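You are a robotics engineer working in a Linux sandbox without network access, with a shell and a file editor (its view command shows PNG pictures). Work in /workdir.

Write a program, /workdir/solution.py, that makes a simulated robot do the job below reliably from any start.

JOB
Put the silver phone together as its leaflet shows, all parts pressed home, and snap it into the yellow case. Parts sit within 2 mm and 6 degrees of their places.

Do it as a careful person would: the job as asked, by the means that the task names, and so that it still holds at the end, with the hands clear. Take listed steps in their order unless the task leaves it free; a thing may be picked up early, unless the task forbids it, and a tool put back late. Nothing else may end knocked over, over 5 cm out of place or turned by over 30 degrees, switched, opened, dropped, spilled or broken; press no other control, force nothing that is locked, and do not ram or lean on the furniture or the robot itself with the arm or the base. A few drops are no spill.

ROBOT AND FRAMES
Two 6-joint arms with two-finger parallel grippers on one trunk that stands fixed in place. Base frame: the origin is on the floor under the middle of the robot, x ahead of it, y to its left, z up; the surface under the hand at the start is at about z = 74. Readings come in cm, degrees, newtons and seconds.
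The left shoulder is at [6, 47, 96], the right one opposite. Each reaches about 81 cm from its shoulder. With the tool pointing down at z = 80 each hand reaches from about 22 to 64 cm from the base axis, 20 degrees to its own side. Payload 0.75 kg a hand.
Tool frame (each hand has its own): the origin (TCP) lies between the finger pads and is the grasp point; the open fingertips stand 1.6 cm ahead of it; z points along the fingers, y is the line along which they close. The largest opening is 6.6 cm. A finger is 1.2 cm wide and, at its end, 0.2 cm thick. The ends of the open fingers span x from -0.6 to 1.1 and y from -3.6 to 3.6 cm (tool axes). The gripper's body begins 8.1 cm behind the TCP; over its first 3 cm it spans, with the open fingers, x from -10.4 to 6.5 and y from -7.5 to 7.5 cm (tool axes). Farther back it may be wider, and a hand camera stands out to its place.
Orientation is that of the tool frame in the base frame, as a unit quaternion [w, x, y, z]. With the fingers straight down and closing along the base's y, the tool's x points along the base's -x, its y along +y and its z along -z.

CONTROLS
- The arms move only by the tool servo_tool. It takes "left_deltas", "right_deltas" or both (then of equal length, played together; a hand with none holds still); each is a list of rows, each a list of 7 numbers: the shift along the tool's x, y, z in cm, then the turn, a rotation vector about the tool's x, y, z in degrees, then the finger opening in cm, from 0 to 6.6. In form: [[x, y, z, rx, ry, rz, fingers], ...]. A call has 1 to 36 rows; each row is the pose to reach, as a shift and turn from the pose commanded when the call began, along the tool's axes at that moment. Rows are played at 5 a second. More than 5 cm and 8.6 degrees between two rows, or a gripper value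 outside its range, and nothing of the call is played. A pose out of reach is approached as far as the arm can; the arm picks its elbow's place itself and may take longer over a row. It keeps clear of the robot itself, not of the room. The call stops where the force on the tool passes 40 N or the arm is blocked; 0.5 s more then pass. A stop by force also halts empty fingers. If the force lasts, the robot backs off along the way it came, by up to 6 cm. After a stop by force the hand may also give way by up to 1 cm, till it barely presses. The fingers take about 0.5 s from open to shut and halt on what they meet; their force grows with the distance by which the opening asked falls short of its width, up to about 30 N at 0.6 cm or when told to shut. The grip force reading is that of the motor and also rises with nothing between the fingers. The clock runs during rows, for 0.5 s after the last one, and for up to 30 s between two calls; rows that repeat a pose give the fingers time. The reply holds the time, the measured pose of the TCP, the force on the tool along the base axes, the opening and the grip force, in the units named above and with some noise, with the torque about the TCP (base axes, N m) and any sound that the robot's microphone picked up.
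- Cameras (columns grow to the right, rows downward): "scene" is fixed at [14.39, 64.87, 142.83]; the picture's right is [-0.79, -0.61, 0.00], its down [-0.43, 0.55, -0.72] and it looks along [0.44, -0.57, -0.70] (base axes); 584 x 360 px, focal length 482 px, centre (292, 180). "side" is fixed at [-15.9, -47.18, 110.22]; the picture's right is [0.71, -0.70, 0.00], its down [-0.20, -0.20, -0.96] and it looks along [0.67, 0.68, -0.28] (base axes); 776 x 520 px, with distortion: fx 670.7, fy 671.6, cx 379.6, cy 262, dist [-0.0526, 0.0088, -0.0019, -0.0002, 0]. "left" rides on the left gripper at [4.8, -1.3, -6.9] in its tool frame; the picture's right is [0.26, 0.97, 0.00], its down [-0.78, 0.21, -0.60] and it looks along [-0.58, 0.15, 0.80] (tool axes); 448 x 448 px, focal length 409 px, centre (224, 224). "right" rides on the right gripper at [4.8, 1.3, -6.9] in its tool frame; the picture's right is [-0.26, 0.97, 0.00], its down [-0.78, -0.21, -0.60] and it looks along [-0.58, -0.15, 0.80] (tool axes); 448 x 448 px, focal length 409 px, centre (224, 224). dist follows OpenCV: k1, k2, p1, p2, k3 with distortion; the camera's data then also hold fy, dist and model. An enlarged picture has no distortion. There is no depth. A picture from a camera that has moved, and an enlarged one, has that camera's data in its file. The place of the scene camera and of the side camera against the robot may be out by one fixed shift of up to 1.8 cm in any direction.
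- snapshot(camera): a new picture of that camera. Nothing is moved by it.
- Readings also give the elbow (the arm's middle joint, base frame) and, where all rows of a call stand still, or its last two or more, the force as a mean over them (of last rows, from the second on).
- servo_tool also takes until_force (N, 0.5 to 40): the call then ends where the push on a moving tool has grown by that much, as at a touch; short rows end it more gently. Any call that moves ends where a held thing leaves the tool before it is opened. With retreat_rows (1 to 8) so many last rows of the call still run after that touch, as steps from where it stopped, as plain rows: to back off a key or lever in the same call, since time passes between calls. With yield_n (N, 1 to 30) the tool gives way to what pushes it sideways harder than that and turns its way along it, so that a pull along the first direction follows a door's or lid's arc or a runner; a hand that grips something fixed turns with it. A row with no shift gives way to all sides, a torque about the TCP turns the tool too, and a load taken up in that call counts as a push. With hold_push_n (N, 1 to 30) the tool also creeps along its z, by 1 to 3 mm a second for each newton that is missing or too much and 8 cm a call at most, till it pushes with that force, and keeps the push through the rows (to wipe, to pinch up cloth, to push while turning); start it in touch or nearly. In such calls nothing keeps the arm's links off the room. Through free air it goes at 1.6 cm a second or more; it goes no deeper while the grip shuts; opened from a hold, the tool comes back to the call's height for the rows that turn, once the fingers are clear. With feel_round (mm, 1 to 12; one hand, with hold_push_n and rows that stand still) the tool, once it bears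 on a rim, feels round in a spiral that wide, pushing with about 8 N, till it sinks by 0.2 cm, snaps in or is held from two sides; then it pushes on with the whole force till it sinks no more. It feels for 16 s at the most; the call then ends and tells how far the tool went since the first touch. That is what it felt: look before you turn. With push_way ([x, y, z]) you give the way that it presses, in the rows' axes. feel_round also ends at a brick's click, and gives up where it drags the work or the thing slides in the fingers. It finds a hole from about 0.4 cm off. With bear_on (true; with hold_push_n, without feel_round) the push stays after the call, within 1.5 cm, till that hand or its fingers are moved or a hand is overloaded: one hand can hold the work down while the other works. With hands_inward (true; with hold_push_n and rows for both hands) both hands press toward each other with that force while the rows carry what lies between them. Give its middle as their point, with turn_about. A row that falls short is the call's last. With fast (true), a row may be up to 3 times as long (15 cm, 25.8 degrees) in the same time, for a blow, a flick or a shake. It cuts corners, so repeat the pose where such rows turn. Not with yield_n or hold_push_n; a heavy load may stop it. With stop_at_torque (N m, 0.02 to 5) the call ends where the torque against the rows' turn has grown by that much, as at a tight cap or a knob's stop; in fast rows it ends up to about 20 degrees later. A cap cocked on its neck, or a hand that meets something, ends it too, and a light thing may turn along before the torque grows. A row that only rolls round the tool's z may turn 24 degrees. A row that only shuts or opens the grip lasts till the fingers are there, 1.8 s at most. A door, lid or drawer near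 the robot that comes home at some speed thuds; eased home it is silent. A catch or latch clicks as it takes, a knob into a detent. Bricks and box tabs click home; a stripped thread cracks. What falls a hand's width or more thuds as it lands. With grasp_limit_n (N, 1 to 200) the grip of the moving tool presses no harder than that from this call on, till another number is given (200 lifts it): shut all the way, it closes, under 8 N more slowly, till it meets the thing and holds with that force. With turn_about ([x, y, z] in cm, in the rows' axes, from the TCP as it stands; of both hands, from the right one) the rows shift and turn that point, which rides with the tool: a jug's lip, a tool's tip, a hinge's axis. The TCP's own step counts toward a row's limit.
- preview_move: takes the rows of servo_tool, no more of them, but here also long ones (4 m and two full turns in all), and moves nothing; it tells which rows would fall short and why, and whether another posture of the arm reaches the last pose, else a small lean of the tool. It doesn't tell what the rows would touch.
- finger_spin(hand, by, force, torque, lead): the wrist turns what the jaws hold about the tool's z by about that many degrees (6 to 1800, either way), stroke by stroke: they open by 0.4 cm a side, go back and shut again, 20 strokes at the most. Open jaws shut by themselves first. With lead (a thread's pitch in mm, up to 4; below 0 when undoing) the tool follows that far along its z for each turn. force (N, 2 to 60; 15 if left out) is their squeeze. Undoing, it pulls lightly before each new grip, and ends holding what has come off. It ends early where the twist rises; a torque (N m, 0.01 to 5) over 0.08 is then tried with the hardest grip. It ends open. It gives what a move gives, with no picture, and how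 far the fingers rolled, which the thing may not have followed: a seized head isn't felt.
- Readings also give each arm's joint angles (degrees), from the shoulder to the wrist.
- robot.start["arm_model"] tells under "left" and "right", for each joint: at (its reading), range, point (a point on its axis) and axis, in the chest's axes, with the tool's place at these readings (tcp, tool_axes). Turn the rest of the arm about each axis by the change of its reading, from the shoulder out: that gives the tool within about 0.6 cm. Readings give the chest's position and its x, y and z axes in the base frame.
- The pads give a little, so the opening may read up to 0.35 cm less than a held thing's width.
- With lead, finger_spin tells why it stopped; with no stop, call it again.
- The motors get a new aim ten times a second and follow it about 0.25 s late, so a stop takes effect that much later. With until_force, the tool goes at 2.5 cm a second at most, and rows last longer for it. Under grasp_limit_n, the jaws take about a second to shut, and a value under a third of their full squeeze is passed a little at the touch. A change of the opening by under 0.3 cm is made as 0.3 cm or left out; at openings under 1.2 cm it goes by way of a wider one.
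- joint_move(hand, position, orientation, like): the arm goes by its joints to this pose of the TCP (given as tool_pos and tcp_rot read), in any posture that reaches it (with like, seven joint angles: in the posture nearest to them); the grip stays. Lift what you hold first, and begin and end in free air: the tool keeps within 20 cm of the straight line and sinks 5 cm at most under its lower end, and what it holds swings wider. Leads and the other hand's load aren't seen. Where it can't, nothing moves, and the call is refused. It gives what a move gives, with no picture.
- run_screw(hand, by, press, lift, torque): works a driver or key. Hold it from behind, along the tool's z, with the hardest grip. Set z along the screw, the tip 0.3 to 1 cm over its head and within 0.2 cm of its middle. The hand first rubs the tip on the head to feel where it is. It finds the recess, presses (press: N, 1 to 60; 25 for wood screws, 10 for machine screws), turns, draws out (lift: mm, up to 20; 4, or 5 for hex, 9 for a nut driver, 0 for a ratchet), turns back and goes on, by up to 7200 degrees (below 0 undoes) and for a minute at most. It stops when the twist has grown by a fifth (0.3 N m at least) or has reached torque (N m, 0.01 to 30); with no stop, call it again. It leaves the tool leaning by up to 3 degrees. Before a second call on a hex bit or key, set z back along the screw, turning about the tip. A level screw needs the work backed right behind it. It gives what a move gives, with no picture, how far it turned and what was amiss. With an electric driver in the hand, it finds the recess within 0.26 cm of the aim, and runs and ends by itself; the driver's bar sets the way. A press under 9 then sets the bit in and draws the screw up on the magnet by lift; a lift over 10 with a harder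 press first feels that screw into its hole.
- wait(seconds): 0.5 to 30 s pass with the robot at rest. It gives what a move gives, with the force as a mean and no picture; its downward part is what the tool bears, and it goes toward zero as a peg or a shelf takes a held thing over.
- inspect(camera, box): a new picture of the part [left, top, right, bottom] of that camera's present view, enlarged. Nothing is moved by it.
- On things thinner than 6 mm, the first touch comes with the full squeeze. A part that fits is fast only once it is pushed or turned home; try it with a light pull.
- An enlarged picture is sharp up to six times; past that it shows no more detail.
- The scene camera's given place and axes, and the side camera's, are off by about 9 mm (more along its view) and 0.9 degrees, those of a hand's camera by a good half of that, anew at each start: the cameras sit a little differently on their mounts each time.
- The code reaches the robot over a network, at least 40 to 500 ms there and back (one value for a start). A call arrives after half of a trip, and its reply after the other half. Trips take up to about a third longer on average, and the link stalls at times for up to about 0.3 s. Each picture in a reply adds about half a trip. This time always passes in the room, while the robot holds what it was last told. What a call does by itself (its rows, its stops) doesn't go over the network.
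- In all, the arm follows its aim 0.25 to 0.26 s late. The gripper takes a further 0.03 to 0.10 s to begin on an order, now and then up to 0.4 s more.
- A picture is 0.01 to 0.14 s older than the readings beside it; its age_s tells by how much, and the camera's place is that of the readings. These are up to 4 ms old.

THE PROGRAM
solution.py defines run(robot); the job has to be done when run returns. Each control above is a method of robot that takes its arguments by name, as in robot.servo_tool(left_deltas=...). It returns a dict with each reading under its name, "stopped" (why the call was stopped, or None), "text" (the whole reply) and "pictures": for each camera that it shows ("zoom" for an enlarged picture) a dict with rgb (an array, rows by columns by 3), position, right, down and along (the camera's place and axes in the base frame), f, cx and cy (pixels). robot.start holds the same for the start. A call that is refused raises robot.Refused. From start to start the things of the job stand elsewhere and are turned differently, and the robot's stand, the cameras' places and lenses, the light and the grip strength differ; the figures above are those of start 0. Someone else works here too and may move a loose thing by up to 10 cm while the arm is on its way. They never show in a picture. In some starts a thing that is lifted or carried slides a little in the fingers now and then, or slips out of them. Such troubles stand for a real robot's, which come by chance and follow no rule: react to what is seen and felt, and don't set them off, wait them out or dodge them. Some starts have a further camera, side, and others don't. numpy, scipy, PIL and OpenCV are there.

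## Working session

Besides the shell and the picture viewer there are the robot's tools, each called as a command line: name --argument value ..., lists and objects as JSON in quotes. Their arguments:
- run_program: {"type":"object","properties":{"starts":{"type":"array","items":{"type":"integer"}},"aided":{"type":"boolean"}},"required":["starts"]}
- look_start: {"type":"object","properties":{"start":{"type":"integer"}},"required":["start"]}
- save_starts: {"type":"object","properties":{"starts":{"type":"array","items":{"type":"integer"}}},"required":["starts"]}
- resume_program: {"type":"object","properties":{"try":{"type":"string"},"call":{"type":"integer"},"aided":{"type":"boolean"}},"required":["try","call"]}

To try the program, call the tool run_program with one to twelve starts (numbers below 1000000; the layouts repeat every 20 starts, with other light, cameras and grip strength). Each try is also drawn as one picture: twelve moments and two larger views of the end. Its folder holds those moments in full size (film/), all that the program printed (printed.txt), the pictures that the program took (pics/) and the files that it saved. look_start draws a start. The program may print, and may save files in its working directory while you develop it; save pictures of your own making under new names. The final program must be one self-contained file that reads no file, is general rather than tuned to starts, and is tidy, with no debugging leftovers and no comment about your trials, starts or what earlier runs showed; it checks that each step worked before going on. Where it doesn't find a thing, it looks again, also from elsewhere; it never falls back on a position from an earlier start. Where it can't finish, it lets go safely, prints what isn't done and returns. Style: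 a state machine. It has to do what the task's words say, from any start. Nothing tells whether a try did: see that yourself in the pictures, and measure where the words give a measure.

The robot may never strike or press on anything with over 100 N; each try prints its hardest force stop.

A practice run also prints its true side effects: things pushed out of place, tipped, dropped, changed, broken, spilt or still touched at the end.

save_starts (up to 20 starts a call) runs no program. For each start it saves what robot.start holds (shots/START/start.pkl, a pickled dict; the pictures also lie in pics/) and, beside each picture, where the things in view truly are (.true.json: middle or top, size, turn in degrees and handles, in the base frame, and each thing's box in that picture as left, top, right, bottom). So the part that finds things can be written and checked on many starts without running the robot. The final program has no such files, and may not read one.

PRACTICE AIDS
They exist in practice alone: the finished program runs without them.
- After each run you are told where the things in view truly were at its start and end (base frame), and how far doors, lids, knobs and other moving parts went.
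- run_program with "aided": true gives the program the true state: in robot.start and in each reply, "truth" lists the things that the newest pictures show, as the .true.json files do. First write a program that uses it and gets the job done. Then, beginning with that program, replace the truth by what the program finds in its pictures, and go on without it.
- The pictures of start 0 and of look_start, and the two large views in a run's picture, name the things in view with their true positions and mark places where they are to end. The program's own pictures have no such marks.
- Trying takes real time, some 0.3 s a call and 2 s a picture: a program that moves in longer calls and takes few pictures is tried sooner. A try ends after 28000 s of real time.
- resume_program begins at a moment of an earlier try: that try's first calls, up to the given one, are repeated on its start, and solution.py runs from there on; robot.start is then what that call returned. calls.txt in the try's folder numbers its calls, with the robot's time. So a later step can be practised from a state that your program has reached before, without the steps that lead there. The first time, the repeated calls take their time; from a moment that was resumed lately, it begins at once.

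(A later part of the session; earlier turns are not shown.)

```bash
cd /workdir && cat src/c_fingers.py src/d_things.py
```

```text
# ---------------------------------------------------------------- the fingers as the hand's camera sees them

TIP = pose((0.37, 0, 1.6))      # the hand's frame: the middle of the fingertips' ends, in the tool frame
TIP_HALF = 0.50                 # half a fingertip's width
TIP_THICK = 0.153
OUTER_EDGE = np.array([0.198, 0.4385, -1])      # ways in which a finger's long edges run back from its tip
FAR_EDGE = np.array([-0.344, 0.092, -1])


def finger_corners(opening):
    """Outer, inner and far corner of the tip of the finger on the +y side (hand axes)."""
    y = opening / 2
    return np.array([[TIP_HALF, y + TIP_THICK, 0.02], [TIP_HALF, y, 0], [-TIP_HALF, y, 0]])


class FingerEdges:
    """The edges of both open fingers, made to be fitted like a Shape."""

    def __init__(self, opening):
        outer, inner, far = finger_corners(opening)
        rows = []
        for a, b, out, n in [(outer, inner, (0, 0, 1), 3), (inner, far, (0, -1, 0.5), 10),
                             (outer, outer + 2.2 * OUTER_EDGE, (0, 1, 0), 20), (far, far + 2.2 * FAR_EDGE, (0, -1, 0), 20)]:
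            for t in np.linspace(0.3, 0.7, n) if n == 3 else np.linspace(0.08, 0.92, n):
                rows += [np.array([a + t * (b - a), (b - a) / norm(b - a), out]) * (1, side, 1) for side in (1, -1)]
        self.top, self.along, self.out = np.array(rows).transpose(1, 0, 2)
        self.key, self.weight = np.full(len(rows), KEYS.index("dark")), np.ones(len(rows))

    def seen_from(self, eye):
        inner_face = self.out[:, 1] * self.top[:, 1] < 0
        return self.top, ~inner_face | ((self.top[:, 1] - eye[1]) * np.sign(self.top[:, 1]) > 0.5)


def find_mount(picture, opening, given):
    """Where the hand's camera truly sits in the hand's frame, judged by the open fingers in its picture."""
    edges = FingerEdges(opening)
    points, out = carry(inv(given), edges.top), edges.out @ given[:3, :3]
    light = cv2.GaussianBlur(picture.rgb.max(2), (0, 0), 1.5)
    lateral = np.arange(-2.4, 2.41, 0.1)
    shifts = np.array(np.meshgrid(lateral, lateral, np.arange(-3.3, 3.31, 0.3))).reshape(3, -1).T
    score = np.zeros(len(shifts))
    for point, way in zip(points, out):
        pixels = [picture.project(point + shifts + side * way).astype(np.float32)[None] for side in (0.12, -0.12)]
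        a, b = [np.hstack([cv2.remap(light, part, None, cv2.INTER_LINEAR, borderValue=-1e4)
                           for part in np.array_split(p, 4, axis=1)])[0] for p in pixels]
        score += np.where((a >= 0) & (b >= 0), np.clip((a - b) / (np.abs(a + b) + 20), -0.3, 0.3), 0.05)
    guess = pose(shifts[np.argmax(score)]) @ inv(given)
    return fit([picture], edges, guess, (1, 1, 1, 0.7, 0.7, 0.7), (0.25, 0.15, 0.08, 0.04, 0.02))


def cover_fingers(picture, mount, opening):
    outer, inner, far = finger_corners(opening)
    y = opening / 2
    wedge = [outer, inner, far, outer + 5.3 * OUTER_EDGE, (1.6, y + 0.3, -5.3), far + 5.3 * FAR_EDGE]
    knuckle = [(x, y + dy, z) for x, dy, z in [(1.85, 0.45, -5.6), (1.6, 2.7, -5.1), (1.9, 0.45, -7.3), (1.9, 2.9, -7.3),
                                               (-2.4, 0.4, -5.3), (-2.6, 0.4, -7.5), (-2.6, 2.9, -7.5)]]
    for part in (wedge, knuckle):
        for side in (1, -1):
            picture.cover(carry(inv(mount), np.array(part) * (1, side, 1)), 2.5 + picture.f / 400)


# ---------------------------------------------------------------- the things of the job
# Each thing's origin is the middle of its underside. Once put together, all have their axes alike.

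TABLE = 74.0
BOARD_TOP, RISER_TOP = 0.47, 1.3            # parts lie ready on foam risers, which stand on two boards
FLOOR, RIB, RIM = 0.107, 0.337, 0.626       # heights within the frame
CASE_FLOOR, CASE_WALL = 0.15, 0.86
DOWN = pose(turn=np.diag([-1.0, 1, -1]))    # a hand that points down
OPEN = 6.6
LEANS = (0, 12, -12, 22, -22, 29, -29, 35, -35)

POCKETS = {
    "camera": (-5.151, 1.252, 1.768, 2.271), "earpiece": (-5.150, -1.248, 1.467, 2.170),
    "logic": (-2.901, 0, 2.267, 5.069), "battery": (1.293, 0, 5.762, 5.068), "speaker": (5.191, 1.530, 1.667, 1.708),
    "charger": (5.189, -0.231, 1.664, 1.526), "motor": (5.190, -1.761, 1.664, 1.224),
}


@dataclass
class Grasp:
    hand: np.ndarray        # in the thing's axes
    width: float
    opening: float          # of the jaws on their way down
    lean: float
    bite: float             # how far the fingertips reach down the sides
    cost: float


def grasps(outline, turns, bite, shifts=(0,), wall=None, drawback=0):
    """Ways to take a block with this outline between the fingertips: across its whole width, or by one wall that thick."""
    middle, size = outline.corners.mean(0), np.ptp(outline.corners, axis=0)
    for turn, shift, lean in itertools.product(turns, shifts, LEANS):
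        width = size[1 if turn % 180 == 0 else 0]
        for side in (0,) if wall is None else (-1, 1):
            place = (shift, side * (width - (wall or 0)) / 2, 0.3 * abs(math.sin(math.radians(lean))) - bite)
            hand = flat(*middle, outline.z, turn) @ pose(place, rot([0, lean, 0])) @ DOWN
            cost = drawback + 0.06 * abs(lean) + 0.25 * abs(shift)
            for room, extra in ((1.4, 0), (0.7, 0.4), (0.3, 1.5)):
                yield Grasp(hand, wall or width, min(OPEN, (wall or width) + room), lean, bite, cost + extra)


def block(corners, low, high):
    return [[*corners.min(0), low], [*corners.max(0), high]]


def walls(sx, sy, thick, height):
    x, y = sx / 2, sy / 2
    return [[[-x, -y, 0], [x, thick - y, height]], [[-x, y - thick, 0], [x, y, height]],
            [[-x, -y, 0], [thick - x, y, height]], [[x - thick, -y, 0], [x, y, height]]]


def ribs(sx, sy):
    """The frame's inside, but for its pockets."""
    xs = sorted({-sx / 2, sx / 2, *[round(x + side * w / 2, 1) for x, _, w, _ in POCKETS.values() for side in (-1, 1)]})
        cuts = [y + side * h / 2 for x, y, w, h in POCKETS.values() if abs(a + b - 2 * x) < w for side in (-1, 1)]
        ys = sorted([-sy / 2, sy / 2, *cuts])
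        yield from ([[a, c, 0], [b, d, RIB]] for c, d in zip(ys[::2], ys[1::2]))


class Thing:
    """How a thing looks (outlines, blocks), what room it takes (solids), how it is held and where it belongs."""

    def __init__(self, key, name, size, outlines, spacing, blocks=(), solids=None, turns=360):
        self.key, self.name, self.size, self.turns = key, name, np.array(size), turns
        self.outlines, self.blocks, self.spacing = outlines, list(blocks), spacing
        self.shape = Shape(outlines, spacing, blocks)
        self.solids = solids or [block(box(0, 0, *size[:2]), 0, size[2])]
        self.grasps, self.squeeze, self.snaps = [], 10, True
        self.slack = np.array((0.2, 2) if self.wide else (0.12, 3))     # cm and degrees by which a push may find it off its seat
        self.base, self.seat, self.drop = None, None, 0.0
        self.T, self.lost, self.level, self.half_seen = None, True, False, False

    def belongs(self, base, place, drop):
        """Its seat in another thing, and the least height over that seat from which it is let go."""
        self.base, self.seat, self.drop = base, pose(place), drop

    @property
    def wide(self):
        return self.size.max() > 10

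    def corners(self, grow=0.0):
        x, y, h = self.size[0] / 2 + grow, self.size[1] / 2 + grow, self.size[2]
        return np.array([(a, b, c) for c in (0, h) for a, b in [(x, y), (-x, y), (-x, -y), (x, -y)]])

    def footprint(self, grow=0.0, T=None):
        return carry(self.T if T is None else T, self.corners(grow)[:4])[:, :2].astype(np.float32)

    def outlines_beside(self, part):
        """Those that still show with this part in its seat."""
        return [o for o in self.outlines if part.key not in (o.tag, "screen")]

    def take_in(self, part):
        """From now on the part is a piece of this thing."""
        x, y, z = part.seat[:3, 3]
        added = part.outlines if part.size.max() > 5.5 else part.outlines[1:]
        self.outlines = self.outlines_beside(part) + [
            replace(o, corners=o.corners + (x, y), z=o.z + z, foot=o.foot and o.foot + z) for o in added]
        self.shape = Shape(self.outlines, self.spacing, self.blocks)
        self.solids = self.solids + list(np.array(part.solids) + (x, y, z))
        self.size[2] = max(self.size[2], z + part.size[2])
        self.grasps = [grasp for grasp in self.grasps if grasp.width > 1]       # now too heavy to be held by one wall


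def make_board():
    return Thing("board", "parts board", (17, 17, BOARD_TOP), [Outline(box(0, 0, 17, 17, 0.4), BOARD_TOP, "light")], 0.4, turns=90)


def make_riser(size):
    """The foam under a part of this size."""
    sx, sy, height = size[0] - 0.5, size[1] - 0.5, RISER_TOP - BOARD_TOP
    return Thing("riser", "riser", (sx, sy, height), [Outline(box(0, 0, sx, sy), height, "red", 0)], 0.2, turns=180)


def make_case():
    outlines = [Outline(box(0, 0, 13.293, 6.375, 1.12), 0.823, "yellow", 0.243),
                Outline(box(-5.157, 1.247, 1.71, 1.71), 0.17, "blue", 0.128, True, "frame")]
    solids = walls(13.3, 6.38, 0.21, CASE_WALL) + [block(box(0, 0, 13.3, 6.38), 0, CASE_FLOOR)]
    case = Thing("case", "yellow case", (13.3, 6.38, CASE_WALL), outlines, 0.2, walls(13.1, 6.2, 0.12, 0.8), solids)
    case.grasps = [*grasps(outlines[0], (0, 180), 0.42, (0, -2, 2, -4, 4), 0.2), *grasps(outlines[0], (90, 270), 0.42, wall=0.2)]
    case.squeeze = 20
    return case


def make_frame(case):
    outlines = [Outline(box(*place), RIB, "light", FLOOR, True, key) for key, place in POCKETS.items()]
    outlines += [Outline(box(-2.901, 0, 1.206, 3.008), FLOOR, "warm", tag="logic"),
                 Outline(disc(-5.150, 1.252, 0.606), FLOOR, "dark", tag="camera"),
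                 Outline(box(0, 0, 12.46, 5.56, 0.75), RIM, "dark"),
                 Outline(box(0, 0, 12.78, 5.885, 0.9), RIM, "warm", weight=0.5)]
    rim = walls(12.78, 5.885, 0.16, RIM)
    solids = [*rim, *ribs(12.78, 5.885), block(outlines[-1].corners, 0, FLOOR)]
    frame = Thing("frame", "phone", (12.78, 5.885, RIM), outlines, 0.15, rim, solids)
    frame.grasps = [*grasps(outlines[-1], (0, 180), 0.43, (0, -1.2, 1.2, -2.4, 2.4)), *grasps(outlines[-1], (0, 180), 0.25, (0.6,), 0.16, 6),
                    *grasps(outlines[-1], (90, 270), 0.3, (-1.4, 1.4), 0.16, 12)]
    frame.squeeze = 22
    frame.belongs(case, (0, 0, CASE_FLOOR), CASE_WALL - CASE_FLOOR + 0.13)
    return frame


def make_parts(frame):
    """The parts, in the leaflet's order."""
    def part(key, name, size, outlines, spacing=0.07, raised=(), turns=360, bite=0.29, shifts=(0, -0.3, 0.3)):
        blocks = [block(outlines[k].corners, outlines[0].z, outlines[k].z) for k in raised]
        thing = Thing(key, name, size, outlines, spacing, blocks, turns=turns)
        thing.grasps = list(grasps(outlines[0], (0, 180) if size[0] > OPEN else (0, 90, 180, 270), bite, shifts))
        if key in POCKETS:
            thing.belongs(frame, (*POCKETS[key][:2], FLOOR), RIB - FLOOR + 0.05)
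        return thing

    logic = part("logic", "logic board", (2.2, 5.0, 0.29), [
        Outline(box(0, 0, 2.202, 5.004, 0.1), 0.087, "green", 0.05), Outline(box(0, 1.555, 1.815, 1.512), 0.284, "light"),
        Outline(box(-0.403, -0.095, 0.903, 1.295), 0.29, "dark", 0.087, tag="shield", weight=0.3),
        Outline(box(0.601, -0.097, 0.418, 1.315), 0.287, "warm", tag="shield"),
        Outline(box(0.101, -1.951, 1.324, 0.817), 0.278, "red")], 0.1, (1, 2, 3, 4))
    shield = part("shield", "shield lid", (1.9, 1.67, 0.11), [
        Outline(box(0, 0, 1.893, 1.668, 0.15), 0.106, "any", 0.05), Outline(box(-0.468, 0, 0.296, 0.9), 0.21, "yellow", 0.106),
        Outline(box(0.348, 0, 0.875, 0.89), 0.375, "any")], raised=(1, 2))
    earpiece = part("earpiece", "earpiece", (1.4, 2.1, 0.37), [
        Outline(box(0, 0, 1.404, 2.105, 0.1), 0.341, "dark", 0.05, weight=0.3), Outline(box(0, 0, 0.614, 1.414), 0.376, "light"),
        Outline(box(0, 0, 0.305, 1.106), 0.376, "dark")], turns=180)
    camera = part("camera", "camera module", (1.7, 2.2, 0.42), [
        Outline(box(0, 0, 1.694, 2.192, 0.1), 0.401, "any", 0.05), Outline(box(0.381, 0, 0.865, 0.905), 0.43, "warm"),
        Outline(box(0.6, 0, 0.302, 0.996), 0.431, "dark")])
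    charger = part("charger", "charging board", (1.6, 1.46, 0.39), [
        Outline(box(0, 0, 1.605, 1.459, 0.1), 0.096, "blue", 0.05), Outline(box(-0.451, 0, 0.31, 0.92), 0.222, "yellow", 0.096),
        Outline(box(0.351, 0, 0.86, 0.893), 0.396, "warm")], raised=(1, 2))
    for board, handle in ((logic, logic.outlines[1]), (shield, shield.outlines[2]), (charger, charger.outlines[2])):
        board.solids = [block(o.corners, 0, o.z) for o in board.outlines]
        board.grasps += grasps(handle, (0, 90, 180, 270), handle.z - board.outlines[0].z - 0.02, drawback=3)
    motor = part("motor", "vibration motor", (1.6, 1.165, 0.37), [
        Outline(box(0, 0, 1.603, 1.166, 0.1), 0.355, "warm", 0.05), Outline(box(0, 0, 1.018, 0.617), 0.376, "blue")], turns=180)
    speaker = part("speaker", "loudspeaker", (1.6, 1.64, 0.4), [
        Outline(box(0, 0, 1.601, 1.643, 0.1), 0.378, "dark", 0.05, weight=0.3), Outline(disc(0, 0, 0.614), 0.411, "light"),
        Outline(disc(0, 0, 0.319)[::2], 0.411, "dark")], turns=180)
    battery = part("battery", "battery", (5.69, 4.99, 0.41), [
        Outline(box(0, 0, 5.69, 4.99, 0.12), 0.413, "red", 0.056), Outline(box(2.353, 0, 0.812, 4.804), 0.413, "green"),
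        Outline(box(2.405, -1.207, 0.379, 1.087), 0.413, "dark")], 0.15, bite=0.32, shifts=(0, -0.8, 0.8, -1.6, 1.6))
    screen = part("screen", "screen", (12.64, 5.744, 0.305), [
        Outline(box(0, 0, 12.64, 5.744, 0.8), 0.305, "any", 0.144),
        Outline(np.array([(-5.829, -1.158), (-5.829, -2.594), (-4.331, -2.594)]), 0.305, "yellow"),
        Outline(box(-6.003, 0, 0.213, 1.34, 0.08), 0.305, "light")], 0.15, shifts=(0, -1.2, 1.2, -2.4, 2.4))
    shield.belongs(frame, (-2.9, -0.1, 0.39), 0.1)
    screen.belongs(frame, (0, 0, 0.54), 0.3)
    battery.squeeze = screen.squeeze = 16
    shield.slack[0] = 0.1
    for tight in (earpiece, motor, speaker):
        tight.snaps, tight.slack = False, np.array((0.055, 2.5))
    return [logic, shield, earpiece, camera, charger, motor, speaker, battery, screen]
```

```bash
cd /workdir && cat src/e_arm.py src/f_map.py src/g_find.py
```

```text
# ---------------------------------------------------------------- an arm

JOINTS = [0, 1, 3, 4, 5, 6]     # waist, shoulder, elbow, forearm roll, wrist pitch and roll among the readings
STIFFNESS = np.array([430, 430, 520, 700, 700, 700])    # N cm for each degree that a joint is short of its aim
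SAG = np.array([[0, -0.07, -0.22, 0, -0.03, 0], [0, -0.0284, 0, 0, 0, 0]])          # degrees by which a joint's aim must lead it
FRICTION = np.array([[0.15, 0.42, 0.42, 0.18, 0.29, 0.23], [0, 0.0153, 0, 0, 0, 0]])    # and more to move it; fixed and for each cm of reach
NIMBLE = np.array([0.17, 0.15, 0.15, 0.35, 0.35, 1.5])      # how freely each joint is used for the last millimetres
URGE = np.array([1.0, 0.95, 0.8, 0.9, 0.8, 0.6])            # the share of its friction by which it is then led
SLIGHT = np.array([0.04, 0.07, 0.07, 0.08, 0.11, 0.12])     # and the step under which that share is less
TRUNK_EDGE = (17.8, 82)                 # x and z of the trunk's front edge, which can stand over the table
TRUNK_FRONT, TRUNK_TOP = 17.3, 92       # the robot keeps these points of its gripper (tool axes) out of its trunk
GRIPPER = np.array([(x, y * side, z) for side in (1, -1) for x, y, z in
                    [(6.4, 3, -8.9), (2.5, 8, -8.9), (-2.5, 8, -8.9), (-6.2, 3, -8.9), (-10.4, 2, -15)]])


def off_trunk(tool):
    points = carry(tool, GRIPPER)
    return np.maximum(points[:, 0] - TRUNK_FRONT, points[:, 2] - TRUNK_TOP).min()


class Trouble(Exception):
    """A step can't go on as planned."""


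class Arm:
    """One arm. 'hand' is where the fingertips truly are: the readings, mended by what the camera has shown."""

    def __init__(self, robot, side):
        self.robot, self.side = robot, side
        start, model = robot.start, robot.start["arm_model"][side]
        chest = pose(start["chest position"], np.array(start["chest axes"]).T)
        axes = np.array(model["axis"])[JOINTS] @ chest[:3, :3].T
        self.axes = axes / np.linalg.norm(axes, axis=1, keepdims=True)
        self.pivots = carry(chest, np.array(model["point"])[JOINTS])
        self.shoulder = self.pivots[1]
        self.home, self.limits = np.array(model["at"])[JOINTS], np.array(model["range"])[JOINTS]
        self.home_tool = self.tool_of(start)
        self.errors = np.zeros(15)      # of the joints' zeros, of the fingertips' place on the wrist and of the shoulder's place
        self.q = self.home
        self.read(start)
        self.aim, self.aim_known, self.grip, self.parked = self.tool, False, OPEN, False
        self.berth = flat(26, math.copysign(34, self.shoulder[1]), 100, 0) @ DOWN       # where it waits
        self.snapped = False        # whether a snap was heard while this arm moved
        self.load, self.held = None, None       # the thing between the fingers, and its pose in the hand's axes
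        picture = Picture(start["pictures"][side])
        self.given_mount = inv(self.tool) @ picture.given
        self.lens = picture
        self.mount = inv(find_mount(picture, self.opening, inv(TIP) @ self.given_mount).T)

    # Readings and geometry.

    def tool_of(self, reply):
        w, x, y, z = reply[self.side + "_tcp_rot"]
        return pose(reply[self.side + "_tool_pos"], Rotation.from_quat([x, y, z, w]).as_matrix())

    def read(self, reply):
        self.tool, self.clock = self.tool_of(reply), reply["clock"]
        self.q = self.solve(self.tool, np.array(reply[self.side + "_joint angles"])[JOINTS])
        self.opening = reply[self.side + "_grip_width"]
        self.force = np.array(reply[self.side + "_wrist_force"])

    def chain(self, q):
        """The tool's pose at these joint angles, and its change with each of them."""
        T, axes, pivots = np.eye(4), [], []
        for axis, pivot, angle in zip(self.axes, self.pivots, q - self.home):
            axes.append(T[:3, :3] @ axis)
            pivots.append(carry(T, pivot))
            R = rot(axis * angle)
            T = T @ pose(pivot - R @ pivot, R)
        T = T @ self.home_tool
        return T, np.c_[np.radians(np.cross(axes, T[:3, 3] - pivots)), axes].T

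    def solve(self, tool, q):
        for _ in range(25):
            T, J = self.chain(q)
            miss = np.r_[tool[:3, 3] - T[:3, 3], rotvec(tool @ inv(T))]
            if norm(miss) < 1e-4:
                break
            step = np.linalg.solve(J.T @ J + 1e-6 * np.eye(6), J.T @ miss)
            q = q + step * min(1, 20 / np.abs(step).max())
        return q

    def hand_at(self, q, errors=None):
        errors = self.errors if errors is None else errors
        return pose(errors[12:]) @ nudge(self.chain(q + errors[:6])[0] @ TIP, errors[6:12])

    @property
    def hand(self):
        return self.hand_at(self.q)

    def levers(self, point):
        """How far this point, riding on the hand, moves for a degree of each joint."""
        tool, J = self.chain(self.q + self.errors[:6])
        return J[:3] + np.radians(np.cross(J[3:].T, point - self.errors[12:] - tool[:3, 3])).T

    def stretch(self, hand):
        """How far the wrist is from the shoulder with the fingertips there."""
        return norm(carry(hand, (0, 0, -21.6)) - self.shoulder)

    def bearing(self, point):
        return math.degrees(math.atan2(point[1] - self.shoulder[1], point[0] - self.shoulder[0]))

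    def angles_for(self, hand, spare=0.0):
        """The joint readings that put the fingertips there with so many degrees to spare, or None."""
        if self.stretch(hand) > 62:
            return None
        tool = pose(-self.errors[12:]) @ hand @ inv(nudge(TIP, self.errors[6:12]))
        q = np.array([self.home[0], 25, 85, 0, 70, self.home[5]])
        q[0] += wrap(self.bearing(carry(hand, (0, 0, -21.6))) - self.bearing(self.chain(q)[0][:3, 3])) * self.axes[0, 2]
        T, J = self.chain(q)
        q[5] += yaw_of(tool @ inv(T)) * np.sign(J[5, 5])
        q = self.solve(tool, q)
        if norm(between(self.chain(q)[0], tool)) > 0.01:
            return None
        q = wrap(q - self.errors[:6])
        room = np.minimum(q - self.limits[:, 0], self.limits[:, 1] - q).min()
        free = room > 2 + spare / 4 and q[2] > 18 + spare and q[4] > 8 + spare / 2
        return q if free and off_trunk(self.chain(q)[0]) > 0.4 + spare / 15 else None

    # Moves.

    def play(self, aims, grip=None, **options):
        """Sends the tool through these commanded poses."""
        self.grip = self.grip if grip is None else float(np.clip(grip, 0, OPEN))
        path = [self.aim]
        for aim in aims:
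            last, step = path[-1], between(path[-1], aim)
            count = max(1, math.ceil(norm(step[:3]) / 4.7), math.ceil(norm(step[3:]) / 8.2))
            path += [nudge(last, step * k / count) for k in range(1, count + 1)]
        for first in range(1, len(path), 20):
            part = path[first:first + 20]
            rows = [[*map(float, between(self.aim, T)), self.grip] for T in part]
            reply = self.robot.servo_tool(**{self.side + "_deltas": rows}, **options)
            self.read(reply)
            self.aim = part[-1]
            self.snapped |= any(line.startswith("heard") and "snap" in line for line in reply["text"].splitlines())
            if reply["stopped"] or "as far as the arm can" in reply["text"]:
                self.aim, self.aim_known = self.tool, False
                raise Trouble(reply["stopped"] or "the " + self.side + " arm fell short")

    def command(self, q, way=0):
        """The pose to command for these joint angles, with each joint led by that share of its friction."""
        reach = (1, norm((carry(self.chain(q)[0], (0, 0, -20)) - self.shoulder)[:2]))
        return self.chain(q + reach @ SAG + way * (reach @ FRICTION))[0]

    def reset_aim(self):
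        """Goes a little higher by the joints, through free air. The commanded pose is known afterwards."""
        q = self.angles_for(raised(self.hand, 2))
        self.aim = self.command(self.q if q is None else q)
        x, y, z, w = Rotation.from_matrix(self.aim[:3, :3]).as_quat().tolist()
        self.read(self.robot.joint_move(hand=self.side, position=self.aim[:3, 3].tolist(), orientation=[w, x, y, z],
                                        like=self.robot.start[self.side + "_joint angles"]))
        self.aim_known = True

    def glide(self, hand, grip=None, stride=4.0):
        """Takes the fingertips there along a straight line, and leaves the joints at rest."""
        goal = self.angles_for(hand)
        if goal is None:
            raise Trouble("the " + self.side + " arm can't reach that far")
        start, (A, B) = self.q, (self.tool, self.chain(goal)[0])
        count = max(1, math.ceil(norm(B[:3, 3] - A[:3, 3]) / stride), math.ceil(np.abs(goal - start).max() / 7))
        path = [start]
        for t in np.arange(1, count + 1) / count:
            q = start + t * (goal - start)
            tool = pose(A[:3, 3] + t * (B[:3, 3] - A[:3, 3]), self.chain(q)[0][:3, :3])
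            while t < 1 and off_trunk(tool) < 0.6:
                tool[0, 3] += 0.2
            straight = self.solve(tool, q)
            path.append(straight if np.abs(straight - q).max() < 30 and straight[2] > 15 else q)
        ways = np.clip(np.diff(path, axis=0) / 0.1, -1, 1)
        aims = [self.command(q, way) for q, way in zip(path[1:], ways)]
        self.play(aims + [self.command(goal, 0.9 * ways[-1])] * (1 if stride < 2 else 2) + [self.command(goal)], grip)

    def ease(self, hand, across, upward, point=(0, 0, 0), turn=1.0, tries=20):
        """Eases a point of the hand to its place in this pose, to within so many cm and degrees.

        Gives how far it dipped below that place on the way, or infinity if it didn't get there."""
        trim, lows = np.zeros(6), []
        for _ in range(tries):
            here = carry(self.hand, point)
            miss, twist = carry(hand, point) - here, rotvec(hand @ inv(self.hand))
            lows.append(miss[2])
            if norm(miss[:2]) < across and abs(miss[2]) < upward and abs(twist[2]) < turn:
                return max(lows)
            if len(lows) > 4 and max(lows[-4:]) < -0.13 and lows[-1] < lows[-4] + 0.1:      # it stands on something
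                break
            scale = np.array([0.05, 0.05, 0.05, 0.5, 0.5, 0.3])
            effects = np.r_[self.levers(here), self.chain(self.q)[1][3:]] / scale[:, None]
            step = np.linalg.lstsq(np.r_[effects, np.diag(1 / NIMBLE)], np.r_[np.r_[miss, twist] / scale, np.zeros(6)], rcond=None)[0]
            goal, lead = self.q + step, URGE * np.clip(step / SLIGHT, -1, 1)
            # The arm ignores very small changes of its command, so the shoulder's aim is first moved within its friction.
            wake = np.r_[lead[0], lead[1] - math.copysign(0.35, lead[1]), lead[2:]]
            self.play([self.command(goal + trim, way) for way in (wake, lead, lead, 0)])
            trim = np.clip(trim + 0.6 * (goal - self.q), -1.5, 1.5)
        return math.inf

    def jaws(self, grip, **options):
        self.play([self.aim] * 2, grip, **options)

    def bear_down(self, course):
        """Presses straight down, with the fingertips at each of these poses and with each force in turn, and eases off again.

        Gives the height of the fingertips at the hardest push."""
        aims = []
        for hand, force in course:
            q = self.angles_for(hand)
            lead = np.degrees(self.levers(hand[:3, 3]).T @ (0, 0, -force)) / STIFFNESS
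            aims.append(self.command(q + lead, np.clip((q + lead - self.q) / 0.4, -1, 1)))
        self.play(aims + aims[-1:] * 2)
        low = self.hand[2, 3]
        self.play([self.command(q + share * lead) for share in (0.6, 0.3, 0)])
        return low

    # Pictures.

    def look(self, points=None):
        """A picture of the hand's camera, enlarged round these points (base frame) if any are given."""
        if points is None:
            picture = Picture(self.robot.snapshot(camera=self.side)["pictures"][self.side])
        else:
            size = len(self.lens.rgb)
            pixels = self.lens.project(carry(inv(self.hand @ self.mount), points)).clip(0, size)
            half = int(np.clip(np.ptp(pixels, axis=0).max() / 2 + 12, size / 12 + 1, size / 2))
            u, v = np.clip((pixels.min(0) + pixels.max(0)) / 2, half, size - half).astype(int).tolist()
            reply = self.robot.inspect(camera=self.side, box=[u - half, v - half, u + half, v + half])
            picture = Picture(reply["pictures"]["zoom"])
        return self.adopt(picture)

    def adopt(self, picture):
        picture.arm, picture.q = self, self.solve(picture.given @ inv(self.given_mount), self.q)
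        cover_fingers(picture, self.mount, self.opening)
        camera = self.hand_at(picture.q) @ self.mount
        x, z = camera[0, 3] - TRUNK_EDGE[0], camera[2, 3] - TRUNK_EDGE[1]
        if x < 5 and z > 1:
            picture.cover_beyond((z, 0, -x) @ camera[:3, :3])
        return picture

    def viewpoint(self, point, distance, swing=0.0):
        """A pose of the hand from which its camera looks at this point, as nearly from above as the arm allows."""
        for lean in (14, 7, 0, -10, -20, -30):
            hand = flat(0, 0, 0, self.bearing(point) + swing) @ pose(turn=rot([0, lean, 0])) @ DOWN
            hand[:3, 3] = point - carry(hand @ self.mount, (0, 0, distance))
            if self.angles_for(hand, 10) is not None:
                return hand
        return None


# ---------------------------------------------------------------- where things lie, and how the arms err

ARM_DOUBT = np.array([1.5, 1, 1, 3, 3, 3, 0.1, 0.1, 0.1, 0.5, 0.5, 0.7, 0.5, 0.5, 0.2])
PLAY = np.array([0.07, 0.07, 0.07, 0.15, 0.15, 0.15])       # what a calibrated hand may still be out by
SIZE_DOUBT = 0.0006     # by how much a thing may look too large, in radians


class Map:
    """A Kalman filter over the errors of both arms and the poses of the things."""

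    def __init__(self, arms, things):
        self.arms, self.things = arms, things
        self.slot = {arm: np.arange(15) + 15 * k for k, arm in enumerate(arms)}
        self.slot.update({thing: np.arange(6) + 15 * len(arms) + 6 * k for k, thing in enumerate(things)})
        self.doubt = np.diag(np.r_[np.tile(ARM_DOUBT, len(arms)), np.ones(6 * len(things))] ** 2)

    def place(self, thing, T, spread):
        i = self.slot[thing]
        self.doubt[i], self.doubt[:, i] = 0, 0
        self.doubt[i, i] = np.square(spread)
        thing.T = T

    def loosen(self, item, spread):
        i = self.slot[item]
        self.doubt[i, i] += np.square(spread)

    def predict(self, arm, q, thing):
        """The thing in the camera's axes, its change with the filter's state, and the covariance of the hand's play."""
        hand = arm.hand_at(q)
        T = inv(hand @ arm.mount) @ thing.T
        H = np.zeros((6, len(self.doubt)))
        H[:, self.slot[thing]] = np.eye(6)
        H[:, self.slot[arm]] = np.transpose([between(T, inv(arm.hand_at(q, arm.errors + step) @ arm.mount) @ thing.T)
                                             for step in 0.01 * np.eye(15)]) / 0.01
        G = H[:, self.slot[arm][6:12]]
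        return T, H, G @ np.diag(PLAY ** 2) @ G.T

    def spread(self, arm, q, thing):
        T, H, play = self.predict(arm, q, thing)
        return np.sqrt(np.diag(H @ self.doubt @ H.T + play))

    def learn(self, arm, q, thing, found):
        """Takes in a fit of the thing in a picture from these joint angles."""
        info, pull = found.info / 6, found.pull / 6
        total = np.zeros(len(self.doubt))
        for _ in range(3):
            T, H, play = self.predict(arm, q, thing)
            ray = np.r_[inv(T)[:3, 3], 0, 0, 0]
            play += np.outer(ray, ray) * (SIZE_DOUBT * norm(ray) / thing.size.max()) ** 2
            gain = self.doubt @ H.T @ np.linalg.inv(np.eye(6) + info @ (H @ self.doubt @ H.T + play))
            step = gain @ (info @ (between(T, found.T) + H @ total) + pull) - total
            total += step
            for item in self.arms:
                item.errors = item.errors + step[self.slot[item]]
            for item in self.things:
                if item.T is not None:
                    item.T = nudge(item.T, step[self.slot[item]])
        self.doubt -= gain @ info @ H @ self.doubt
        self.doubt = (self.doubt + self.doubt.T) / 2


# ---------------------------------------------------------------- finding things in a hand's pictures

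ADRIFT = np.array([1.5, 1.5, 0.8, 8, 8, 6])     # how little is known of a thing that may lie on others
FLAT = np.array([1.5, 1.5, 0.03, 0.1, 0.1, 6])  # and of one that lies flat on something known


def camera_of(picture):
    return picture.arm.hand_at(picture.q) @ picture.arm.mount


def middle_of(picture):
    """The spot of the table in the middle of the picture."""
    C = camera_of(picture)
    return C[:3, 3] + C[:3, 2] * (TABLE - C[2, 3]) / C[2, 2]


def refine(picture, shape, guess, spread, reach):
    """Fits the shape from this guess, whose edges may be 'reach' cm out."""
    finest = max(0.02, 1.5 * guess[2, 3] / picture.f)
    steps = max(3, math.ceil(math.log(max(reach, finest) / finest) / math.log(1.7)) + 1)
    return fit([picture], shape, guess, spread, np.geomspace(max(reach, finest), finest, steps))


def hunt(picture, thing, plane, half, swing, lifts, spread, count=3, coarse=1.0, shape=None):
    """Fits of the thing, the best first, within 'half' cm and 'swing' degrees of a pose on or near a plane (base frame)."""
    shape, plane = shape or thing.shape, inv(camera_of(picture)) @ plane
    cell = coarse * max(0.04 + 0.012 * thing.size.max() * min(1, half / 3), 1.6 * norm(plane[:3, 3]) / picture.f)
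    step = math.degrees(3.5 * cell / norm(thing.size[:2]))
    swing = min(swing, thing.turns / 2)
    yaws = np.linspace(-swing, swing, 2 * math.ceil(swing / step) + 1)
    seeds = [seed for lift in lifts for seed in search(picture, shape, plane @ pose((0, 0, lift)), half, yaws, cell, count)]
    seeds.sort(key=lambda seed: -seed[0])
    fits = [refine(picture, shape, T, spread, 2.5 * cell) for _, T in seeds[:count + len(lifts) // 2] if T[2, 3] > 3]
    return sorted(fits, key=lambda found: -found.merit)


def right_way_round(picture, thing, found, spread):
    """The best of the ways in which the thing's outline could lie there."""
    square = thing.size[0] < 1.4 * thing.size[1] and thing.size[1] < 1.4 * thing.size[0]
    turns = [turn for turn in range(0, thing.turns, 90 if square else 180) if turn]
    twins = [refine(picture, thing.shape, found.T @ flat(0, 0, 0, turn), spread, 0.12) for turn in turns]
    as_before = lambda twin: thing.T is not None and not thing.half_seen and abs(yaw_of(inv(thing.T) @ camera_of(picture) @ twin.T)) < 45
    return max([found] + twins, key=lambda twin: twin.merit + 0.04 * as_before(twin))
```

```bash
cd /workdir && cat src/h_bench.py
```

```text
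# ---------------------------------------------------------------- the bench: what lies where

SURE, LIKELY, BARELY = 0.82, 0.73, 0.62     # merits of a sighting
CELL = 0.5      # the pitch of a grid over the table
GRID = np.mgrid[12:76:CELL, -52:52:CELL].transpose(1, 2, 0)


def cells_in(*outlines):
    chart = np.zeros(GRID.shape[:2], np.uint8)
    for outline in outlines:
        cv2.fillConvexPoly(chart, np.round((outline - GRID[0, 0])[:, ::-1] / CELL * 16).astype(np.int32), 1, shift=4)
    return chart > 0


class Lost(Trouble):
    def __init__(self, thing):
        super().__init__("the " + thing.name + " isn't where it was")
        thing.lost = True


class Bench:
    """Keeps track of the things, and takes the hands over them."""

    def __init__(self, robot):
        self.arms = [Arm(robot, side) for side in ("left", "right")]
        self.case = make_case()
        self.frame = make_frame(self.case)
        self.parts = make_parts(self.frame)
        self.battery = self.parts[-2]
        self.loose = [self.case, self.frame, *self.parts]       # things that aren't yet fast in another
        self.boards, self.pad, self.risers = [make_board(), make_board()], make_riser(self.battery.size), []
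        self.map = Map(self.arms, [*self.boards, self.pad, *self.loose])
        self.area = None        # the outline of the table's part that the job takes up
        self.usable = None      # the cells within that outline, and those round it that are bare table

    def lying(self, *apart):
        """The things whose places on the table are known."""
        carried = [arm.load for arm in self.arms]
        return [thing for thing in [*self.boards, self.pad, *self.risers, *self.loose]
                if not thing.lost and thing not in apart and thing not in carried]

    def lying_on(self, thing, *apart):
        """The loose things that lie on this one."""
        upper = []
        for other in self.lying(thing, *apart):
            area, common = cv2.intersectConvexConvex(thing.footprint(), other.footprint())
            if other in self.loose and area > 0.02:
                spot = common.reshape(-1, 2).mean(0)
                a, b = [T[2, 3] - T[:2, 2] @ (spot - T[:2, 3]) / T[2, 2] for T in (thing.T, other.T)]
                upper += [other] * bool(b - a > math.copysign(0.22, other.size.max() - thing.size.max()))
        return upper

    # Moves over the things.

    def ceiling(self):
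        tops = [carry(thing.T, thing.corners())[:, 2].max() for thing in self.lying()]
        return max([TABLE + 2.0, *tops]) + 1.6

    def rise(self, arm):
        hang = 0 if arm.load is None else arm.hand[2, 3] - carry(arm.hand @ arm.held, arm.load.corners())[:, 2].min()
        short = self.ceiling() + max(hang, 0) - arm.hand[2, 3]
        if short > 0.6:
            arm.glide(raised(arm.hand, short), stride=2)
        if not arm.aim_known:
            arm.reset_aim()

    def park(self, arm):
        if not arm.parked:
            self.rise(arm)
            arm.glide(arm.berth)
            arm.parked = True

    def travel(self, arm, hand, grip=None):
        """Takes a hand over everything to this pose, with the other hand out of its way."""
        for other in self.arms:
            if other is not arm:
                self.park(other)
        arm.parked = False
        if not arm.aim_known or norm(arm.hand[:2, 3] - hand[:2, 3]) > 1 or norm(between(arm.hand, hand)[3:]) > 10:
            self.rise(arm)
        arm.glide(hand, grip, 4 if arm.load is None else 3)

    def above(self, hand, height=3):
        return raised(hand, max(height, self.ceiling() + 0.3 - hand[2, 3]))

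    def hover(self, arm, hand, height=3, grip=None):
        self.travel(arm, self.above(hand, height), grip)

    def peer(self, point, distance, swing=0.0, arm=None):
        """A picture of this spot, taken with the hand that is best placed for it."""
        for arm in [arm] if arm else sorted(self.arms, key=lambda a: norm(a.shoulder - point) + 30 * (a.load is not None)):
            hand = arm.viewpoint(point, distance, swing * np.sign(arm.shoulder[1]))
            if hand is not None:
                self.travel(arm, hand, OPEN if arm.load is None else None)
                return arm.look()
        return None

    def vantage(self, arm, hand, thing):
        """A pose beside this one from which the hand's camera sees much of the thing, past the fingers and their load."""
        picture = self.shaded(arm.adopt(copy.deepcopy(arm.lens)))
        facing = thing.shape.out[:, :2] ** 2

        def worth(view):
            shown = picture.shows(picture.project(carry(inv(view @ arm.mount) @ thing.T, thing.shape.top)))
            return min(0.4, *(shown @ facing / facing.sum(0))) - 0.012 * norm(view[:3, 3] - hand[:3, 3])

        views = [pose(hand[:3, :3] @ (x, y, 0) * (1, 1, 0)) @ hand for x in (-3, 0, 2, 4, 7) for y in (-6, -3, 0, 3, 6)]
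        return next((view for view in sorted(views, key=worth, reverse=True) if arm.angles_for(view, 8) is not None), hand)

    # Sightings.

    def shaded(self, picture, things=()):
        """The picture without these things, and without what the hand holds."""
        picture, arm = copy.copy(picture), picture.arm
        picture.clear = picture.clear.copy()
        for thing in things:
            picture.cover(carry(inv(camera_of(picture)) @ thing.T, thing.corners(0.08)), 2)
        if arm.load is not None:
            picture.cover(carry(inv(arm.mount) @ arm.held, arm.load.corners(0.03)), 2)
        return picture

    def ground(self, T):
        """The height of the table, board or riser on which a thing with about this pose may lie flat."""
        spot = tuple(map(float, T[:2, 3]))
        if all(cv2.pointPolygonTest(board.footprint(), spot, False) < 0 for board in self.boards):
            return TABLE
        return TABLE + min((BOARD_TOP, RISER_TOP), key=lambda z: abs(TABLE + z - T[2, 3]))

    def note(self, picture, thing, found):
        """Takes a sighting into the map, and gives the pose that it shows."""
        T = camera_of(picture) @ found.T
        level, size = self.ground(T), thing.size.max()
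        borne = any(cv2.intersectConvexConvex(thing.footprint(0, T), other.footprint())[0] > 0.02
                    for other in self.lying(thing) if other in self.loose and other.size.max() > size)
        lies_flat = not borne and abs(T[2, 3] - level) < 0.22 + 0.6 / size and tilt_of(T) < 1.2 + 6 / size
        moved = thing.lost or not (lies_flat and thing.level) or abs(thing.T[2, 3] - level) > 0.2 or np.any(
            np.abs(between(thing.T, T)[[0, 1, 5]]) > 3 * self.map.spread(picture.arm, picture.q, thing)[[0, 1, 5]] + (0, 0, 1))
        if not moved:
            self.map.loosen(thing, (0.1, 0.1, 0, 0, 0, 0.5))
        elif lies_flat:
            self.map.place(thing, flat(T[0, 3], T[1, 3], level, yaw_of(T)), FLAT)
        else:
            self.map.place(thing, T, ADRIFT)
        self.map.learn(picture.arm, picture.q, thing, found)
        thing.lost, thing.level = False, lies_flat
        return camera_of(picture) @ found.T

    def match(self, picture, thing, half, height, under=None):
        """The fit of a thing that should be within 'half' cm of where it was, and within 'height' cm as high.

        A part that has been laid in its seat there is named as 'under'."""
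        picture = self.shaded(picture, self.lying_on(thing, under))
        shape = thing.shape if under is None else Shape(thing.outlines_beside(under), thing.spacing, thing.blocks)
        tilt = 0.4 if thing.level else 4
        lifts, spread = (-height, 0, height) if height > 0.15 else (0,), (0.3, 0.3, 0.6 * height, tilt, tilt, 3)
        unmoved = refine(picture, shape, inv(camera_of(picture)) @ thing.T, spread, 0.2)
        fits = hunt(picture, thing, thing.T, half, 3 + 2 * half, lifts, spread, 2, shape=shape)
        found = max([unmoved, *fits], key=lambda f: f.merit + 0.02 * (f is unmoved))
        if found.score < 0.6 or found.seen < 0.06:
            raise Lost(thing)
        return found

    def measure(self, arm, thing, half, picture=None, under=None, height=0.25):
        """The pose of a thing under the hand."""
        picture = picture or arm.look(carry(thing.T, thing.corners(half)))
        return self.note(picture, thing, self.match(picture, thing, half, height, under))

    def measure_in_seat(self, arm, thing):
        """The pose of a thing's seat, and a fit of the thing that is given in the seat's axes."""
        base, lie = thing.base, inv(thing.base.T) @ thing.T
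        picture = arm.look(carry(thing.T, thing.corners(2)))
        under = thing if norm(between(thing.seat, lie)[:2]) < 0.7 else None
        T = self.measure(arm, base, 1, picture, under) if base.outlines_beside(thing) else base.T
        thing.T = T @ lie
        found = self.match(picture, thing, 1, 0.12)
        return T @ thing.seat, replace(found, T=inv(T @ thing.seat) @ self.note(picture, thing, found))

    def follow(self, arm, thing, T, picture=None):
        """Mends a pose that this hand has only just measured, by whatever a new picture shows of the thing."""
        picture = self.shaded(picture or arm.look(carry(T, thing.corners(0.5))), self.lying_on(thing))
        tilt = 0.3 if thing.level else 2
        found = refine(picture, thing.shape, inv(camera_of(picture)) @ T, (0.08, 0.08, 0.05, tilt, tilt, 0.5), 0.15)
        if found.seen < 0.04:
            return T
        return camera_of(picture) @ found.T if found.score > 0.65 else self.measure(arm, thing, 0.8, picture)

    def pick_out(self, picture, thing, plane, half):
        """Looks for the thing in a picture that was just taken, and closer in enlarged ones. Gives its sightings."""
        sightings, picture = [], self.shaded(picture)
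        for rough in hunt(picture, thing, plane, half, 180, (0,), ADRIFT * (1, 1, 0.6, 1, 1, 1), 4):
            T = camera_of(picture) @ rough.T
            taken = any(np.all(np.abs(between(other.T, T)[:2]) < other.size[:2] / 2) for other in self.lying(thing)
                        if other in self.loose and other.size.max() < 5.5 and thing.size.max() < 5.5)
            if rough.merit < 0.25 or taken or not TABLE - 1.5 < T[2, 3] < TABLE + 3:
                continue
            zoom = self.shaded(picture.arm.look(carry(T, thing.corners(0.7))))
            fits = [refine(zoom, thing.shape, inv(camera_of(zoom)) @ T, ADRIFT, 0.3)]
            fits += hunt(zoom, thing, flat(*T[:3, 3], yaw_of(T)), 0.8, 180 if thing.size.max() < 3 else 6, (-0.5, 0.5), ADRIFT, 2)
            found = right_way_round(zoom, thing, max(fits, key=lambda f: f.merit), ADRIFT)
            T = camera_of(zoom) @ found.T
            if TABLE - 0.7 < T[2, 3] < TABLE + 2.5 and tilt_of(T) < 35:
                sightings.append((zoom, found))
                if found.merit > SURE:
                    break
        return sightings

    def trust(self, thing, sightings, least):
        """Notes the best of these sightings if it has that merit."""
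        picture, found = max(sightings, key=lambda sighting: sighting[1].merit, default=(None, None))
        if found and found.merit > least:
            self.note(picture, thing, found)
            thing.half_seen = False
        return bool(found and found.merit > least)

    def seek(self, thing):
        """Looks for a thing round where it was last seen, and then all over the bench."""
        distance, pitch = (26, 13) if thing.size.max() < 5.5 else (33, 16)
        low, high = self.area.min(0) - 3, self.area.max(0) + 3
        last = (low + high) / 2 if thing.T is None else thing.T[:2, 3]
        lines = [np.linspace(a + pitch / 2, b - pitch / 2, math.ceil((b - a) / pitch)) for a, b in zip(low, high)]
        spots = sorted(itertools.product(*lines), key=lambda spot: norm(spot - last))
        views = [(0, last), (-50, last), (50, last), *[(swing, spot) for swing in (0, -50) for spot in spots]]
        sightings = []
        for count, (swing, spot) in enumerate(views):
            picture = self.peer(np.array([*spot, TABLE + 0.6]), distance, swing)
            sightings += self.pick_out(picture, thing, pose((*spot, TABLE + 0.6)), distance / 2) if picture else []
            least = np.interp(count, (0, 2, len(spots) + 2), (SURE, LIKELY, BARELY)) if thing.size.max() < 5.5 else BARELY
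            if self.trust(thing, sightings, least):
                return
        raise Trouble("the " + thing.name + " is nowhere to be seen")

    # The first look round.

    def survey(self):
        for arm in self.arms:
            self.park(arm)
        pictures = [self.peer(np.array([x, math.copysign(y, arm.shoulder[1]), TABLE]), 40, arm=arm)
                    for arm in self.arms for x, y in ((33, 6), (50, 6), (50, 28), (33, 28))]
        pictures = [picture for picture in pictures if picture]
        self.find_boards(pictures)
        for thing in (self.frame, self.case, self.battery):
            self.find_roughly(pictures, thing)
        small = [part for part in self.parts if part is not self.battery]
        for swing, board in itertools.product((-55, 35), sorted(self.boards, key=lambda b: b.T[1, 3])):
            picture = self.peer(board.T[:3, 3], 29, swing)
            found = refine(picture, board.shape, inv(camera_of(picture)) @ board.T, ADRIFT, 0.8)
            if found.score > 0.8:
                self.map.learn(picture.arm, picture.q, board, found)
            self.find_on_board(picture, board, small)
        for thing in (self.battery, self.case, self.frame):
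            self.area = cv2.convexHull(np.vstack([other.footprint() for other in self.lying()])).reshape(-1, 2)
            self.seek(thing)
        for thing in (self.battery, self.case, self.frame):
            thing.half_seen = bool(self.lying_on(thing))
        self.chart_table(pictures)

    def chart_table(self, pictures):
        """Marks as usable what has the tint of the table between the things."""
        self.area = cv2.convexHull(np.vstack([thing.footprint() for thing in self.lying()])).reshape(-1, 2)
        between_things = (cells_in(self.area) & ~cells_in(*[thing.footprint(1.5) for thing in self.lying()])).ravel()
        spots = np.c_[GRID.reshape(-1, 2), np.full(GRID.size // 2, TABLE)]
        views, votes = np.zeros(len(spots)), np.zeros(len(spots))
        for picture in pictures:
            pixels = picture.project(carry(inv(camera_of(picture)), spots))
            shown = picture.shows(pixels)
            if np.sum(shown & between_things) > 40:
                colour = picture.blurred(1)[tuple(pixels[shown].astype(int).T[::-1])] + 3
                tint = colour / colour.sum(1, keepdims=True)
                views[shown] += 1
                votes[shown] += np.linalg.norm(tint - np.median(tint[between_things[shown]], axis=0), axis=1) < 0.04
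        self.usable = cells_in(self.area) | (votes > 0.6 * views).reshape(GRID.shape[:2])

    def find_boards(self, pictures):
        """Finds the two boards. They lie flat, so each sight of them tells how the arm errs."""
        sightings = [(found, picture) for picture in pictures
                     for found in hunt(picture, self.boards[0], pose(middle_of(picture)), 20, 45, (-2, 0, 2), (2, 2, 2.5, 5, 5, 5), 3, 2.2)
                     if found.score > 0.84 and found.seen > 0.45]
        used = set()
        for found, picture in sorted(sightings, key=lambda s: -s[0].merit):
            T = camera_of(picture) @ found.T
            board = next((b for b in self.boards if b.lost or norm(b.T[:2, 3] - T[:2, 3]) < 8), None)
            if board is None or (board, picture) in used:
                continue
            used.add((board, picture))
            if board.lost:
                self.map.place(board, flat(T[0, 3], T[1, 3], TABLE, yaw_of(T)), (4, 4, 0.02, 0.05, 0.05, 10))
                board.lost = False
            turn = flat(0, 0, 0, 90 * round((yaw_of(board.T) - yaw_of(T)) / 90))
            self.map.learn(picture.arm, picture.q, board, refine(picture, board.shape, found.T @ turn, (1, 1, 1, 3, 3, 3), 0.15))
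        if any(board.lost for board in self.boards):
            raise Trouble("the parts boards weren't found")

    def find_roughly(self, pictures, thing):
        """Notes where the thing seems to be, for a closer look."""
        middle, best = np.mean([board.T[:2, 3] for board in self.boards], axis=0), 0.4
        for picture in sorted(pictures, key=lambda p: norm(middle_of(p)[:2] - middle)):
            for found in hunt(picture, thing, pose(middle_of(picture)), 22, 180, (0.2,), ADRIFT, 2):
                T = camera_of(picture) @ found.T
                if found.merit > best and np.all(np.abs(T[:2, 3] - middle) < (25, 36)):
                    best, thing.T = found.merit, T
            if best > 0.88:
                break

    def find_on_board(self, picture, board, parts):
        """Picks out those of the parts that lie on this board, and the risers there."""
        for part in sorted(parts, key=lambda p: -p.size.max()):
            sightings = self.pick_out(picture, part, raised(board.T, RISER_TOP), 8.5) if part.lost else []
            if self.trust(part, sightings, LIKELY - 0.05) and part.T[2, 3] > TABLE + 1:
                riser = make_riser(part.size)
                riser.T, riser.lost = flat(*part.T[:2, 3], TABLE + BOARD_TOP, yaw_of(part.T)), False
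                self.risers.append(riser)
        if self.pad.lost:
            fits = hunt(picture, self.pad, raised(board.T, BOARD_TOP), 6.5, 90, (0,), FLAT, 1)
            if fits and fits[0].merit > 0.55:
                self.note(picture, self.pad, fits[0])
```

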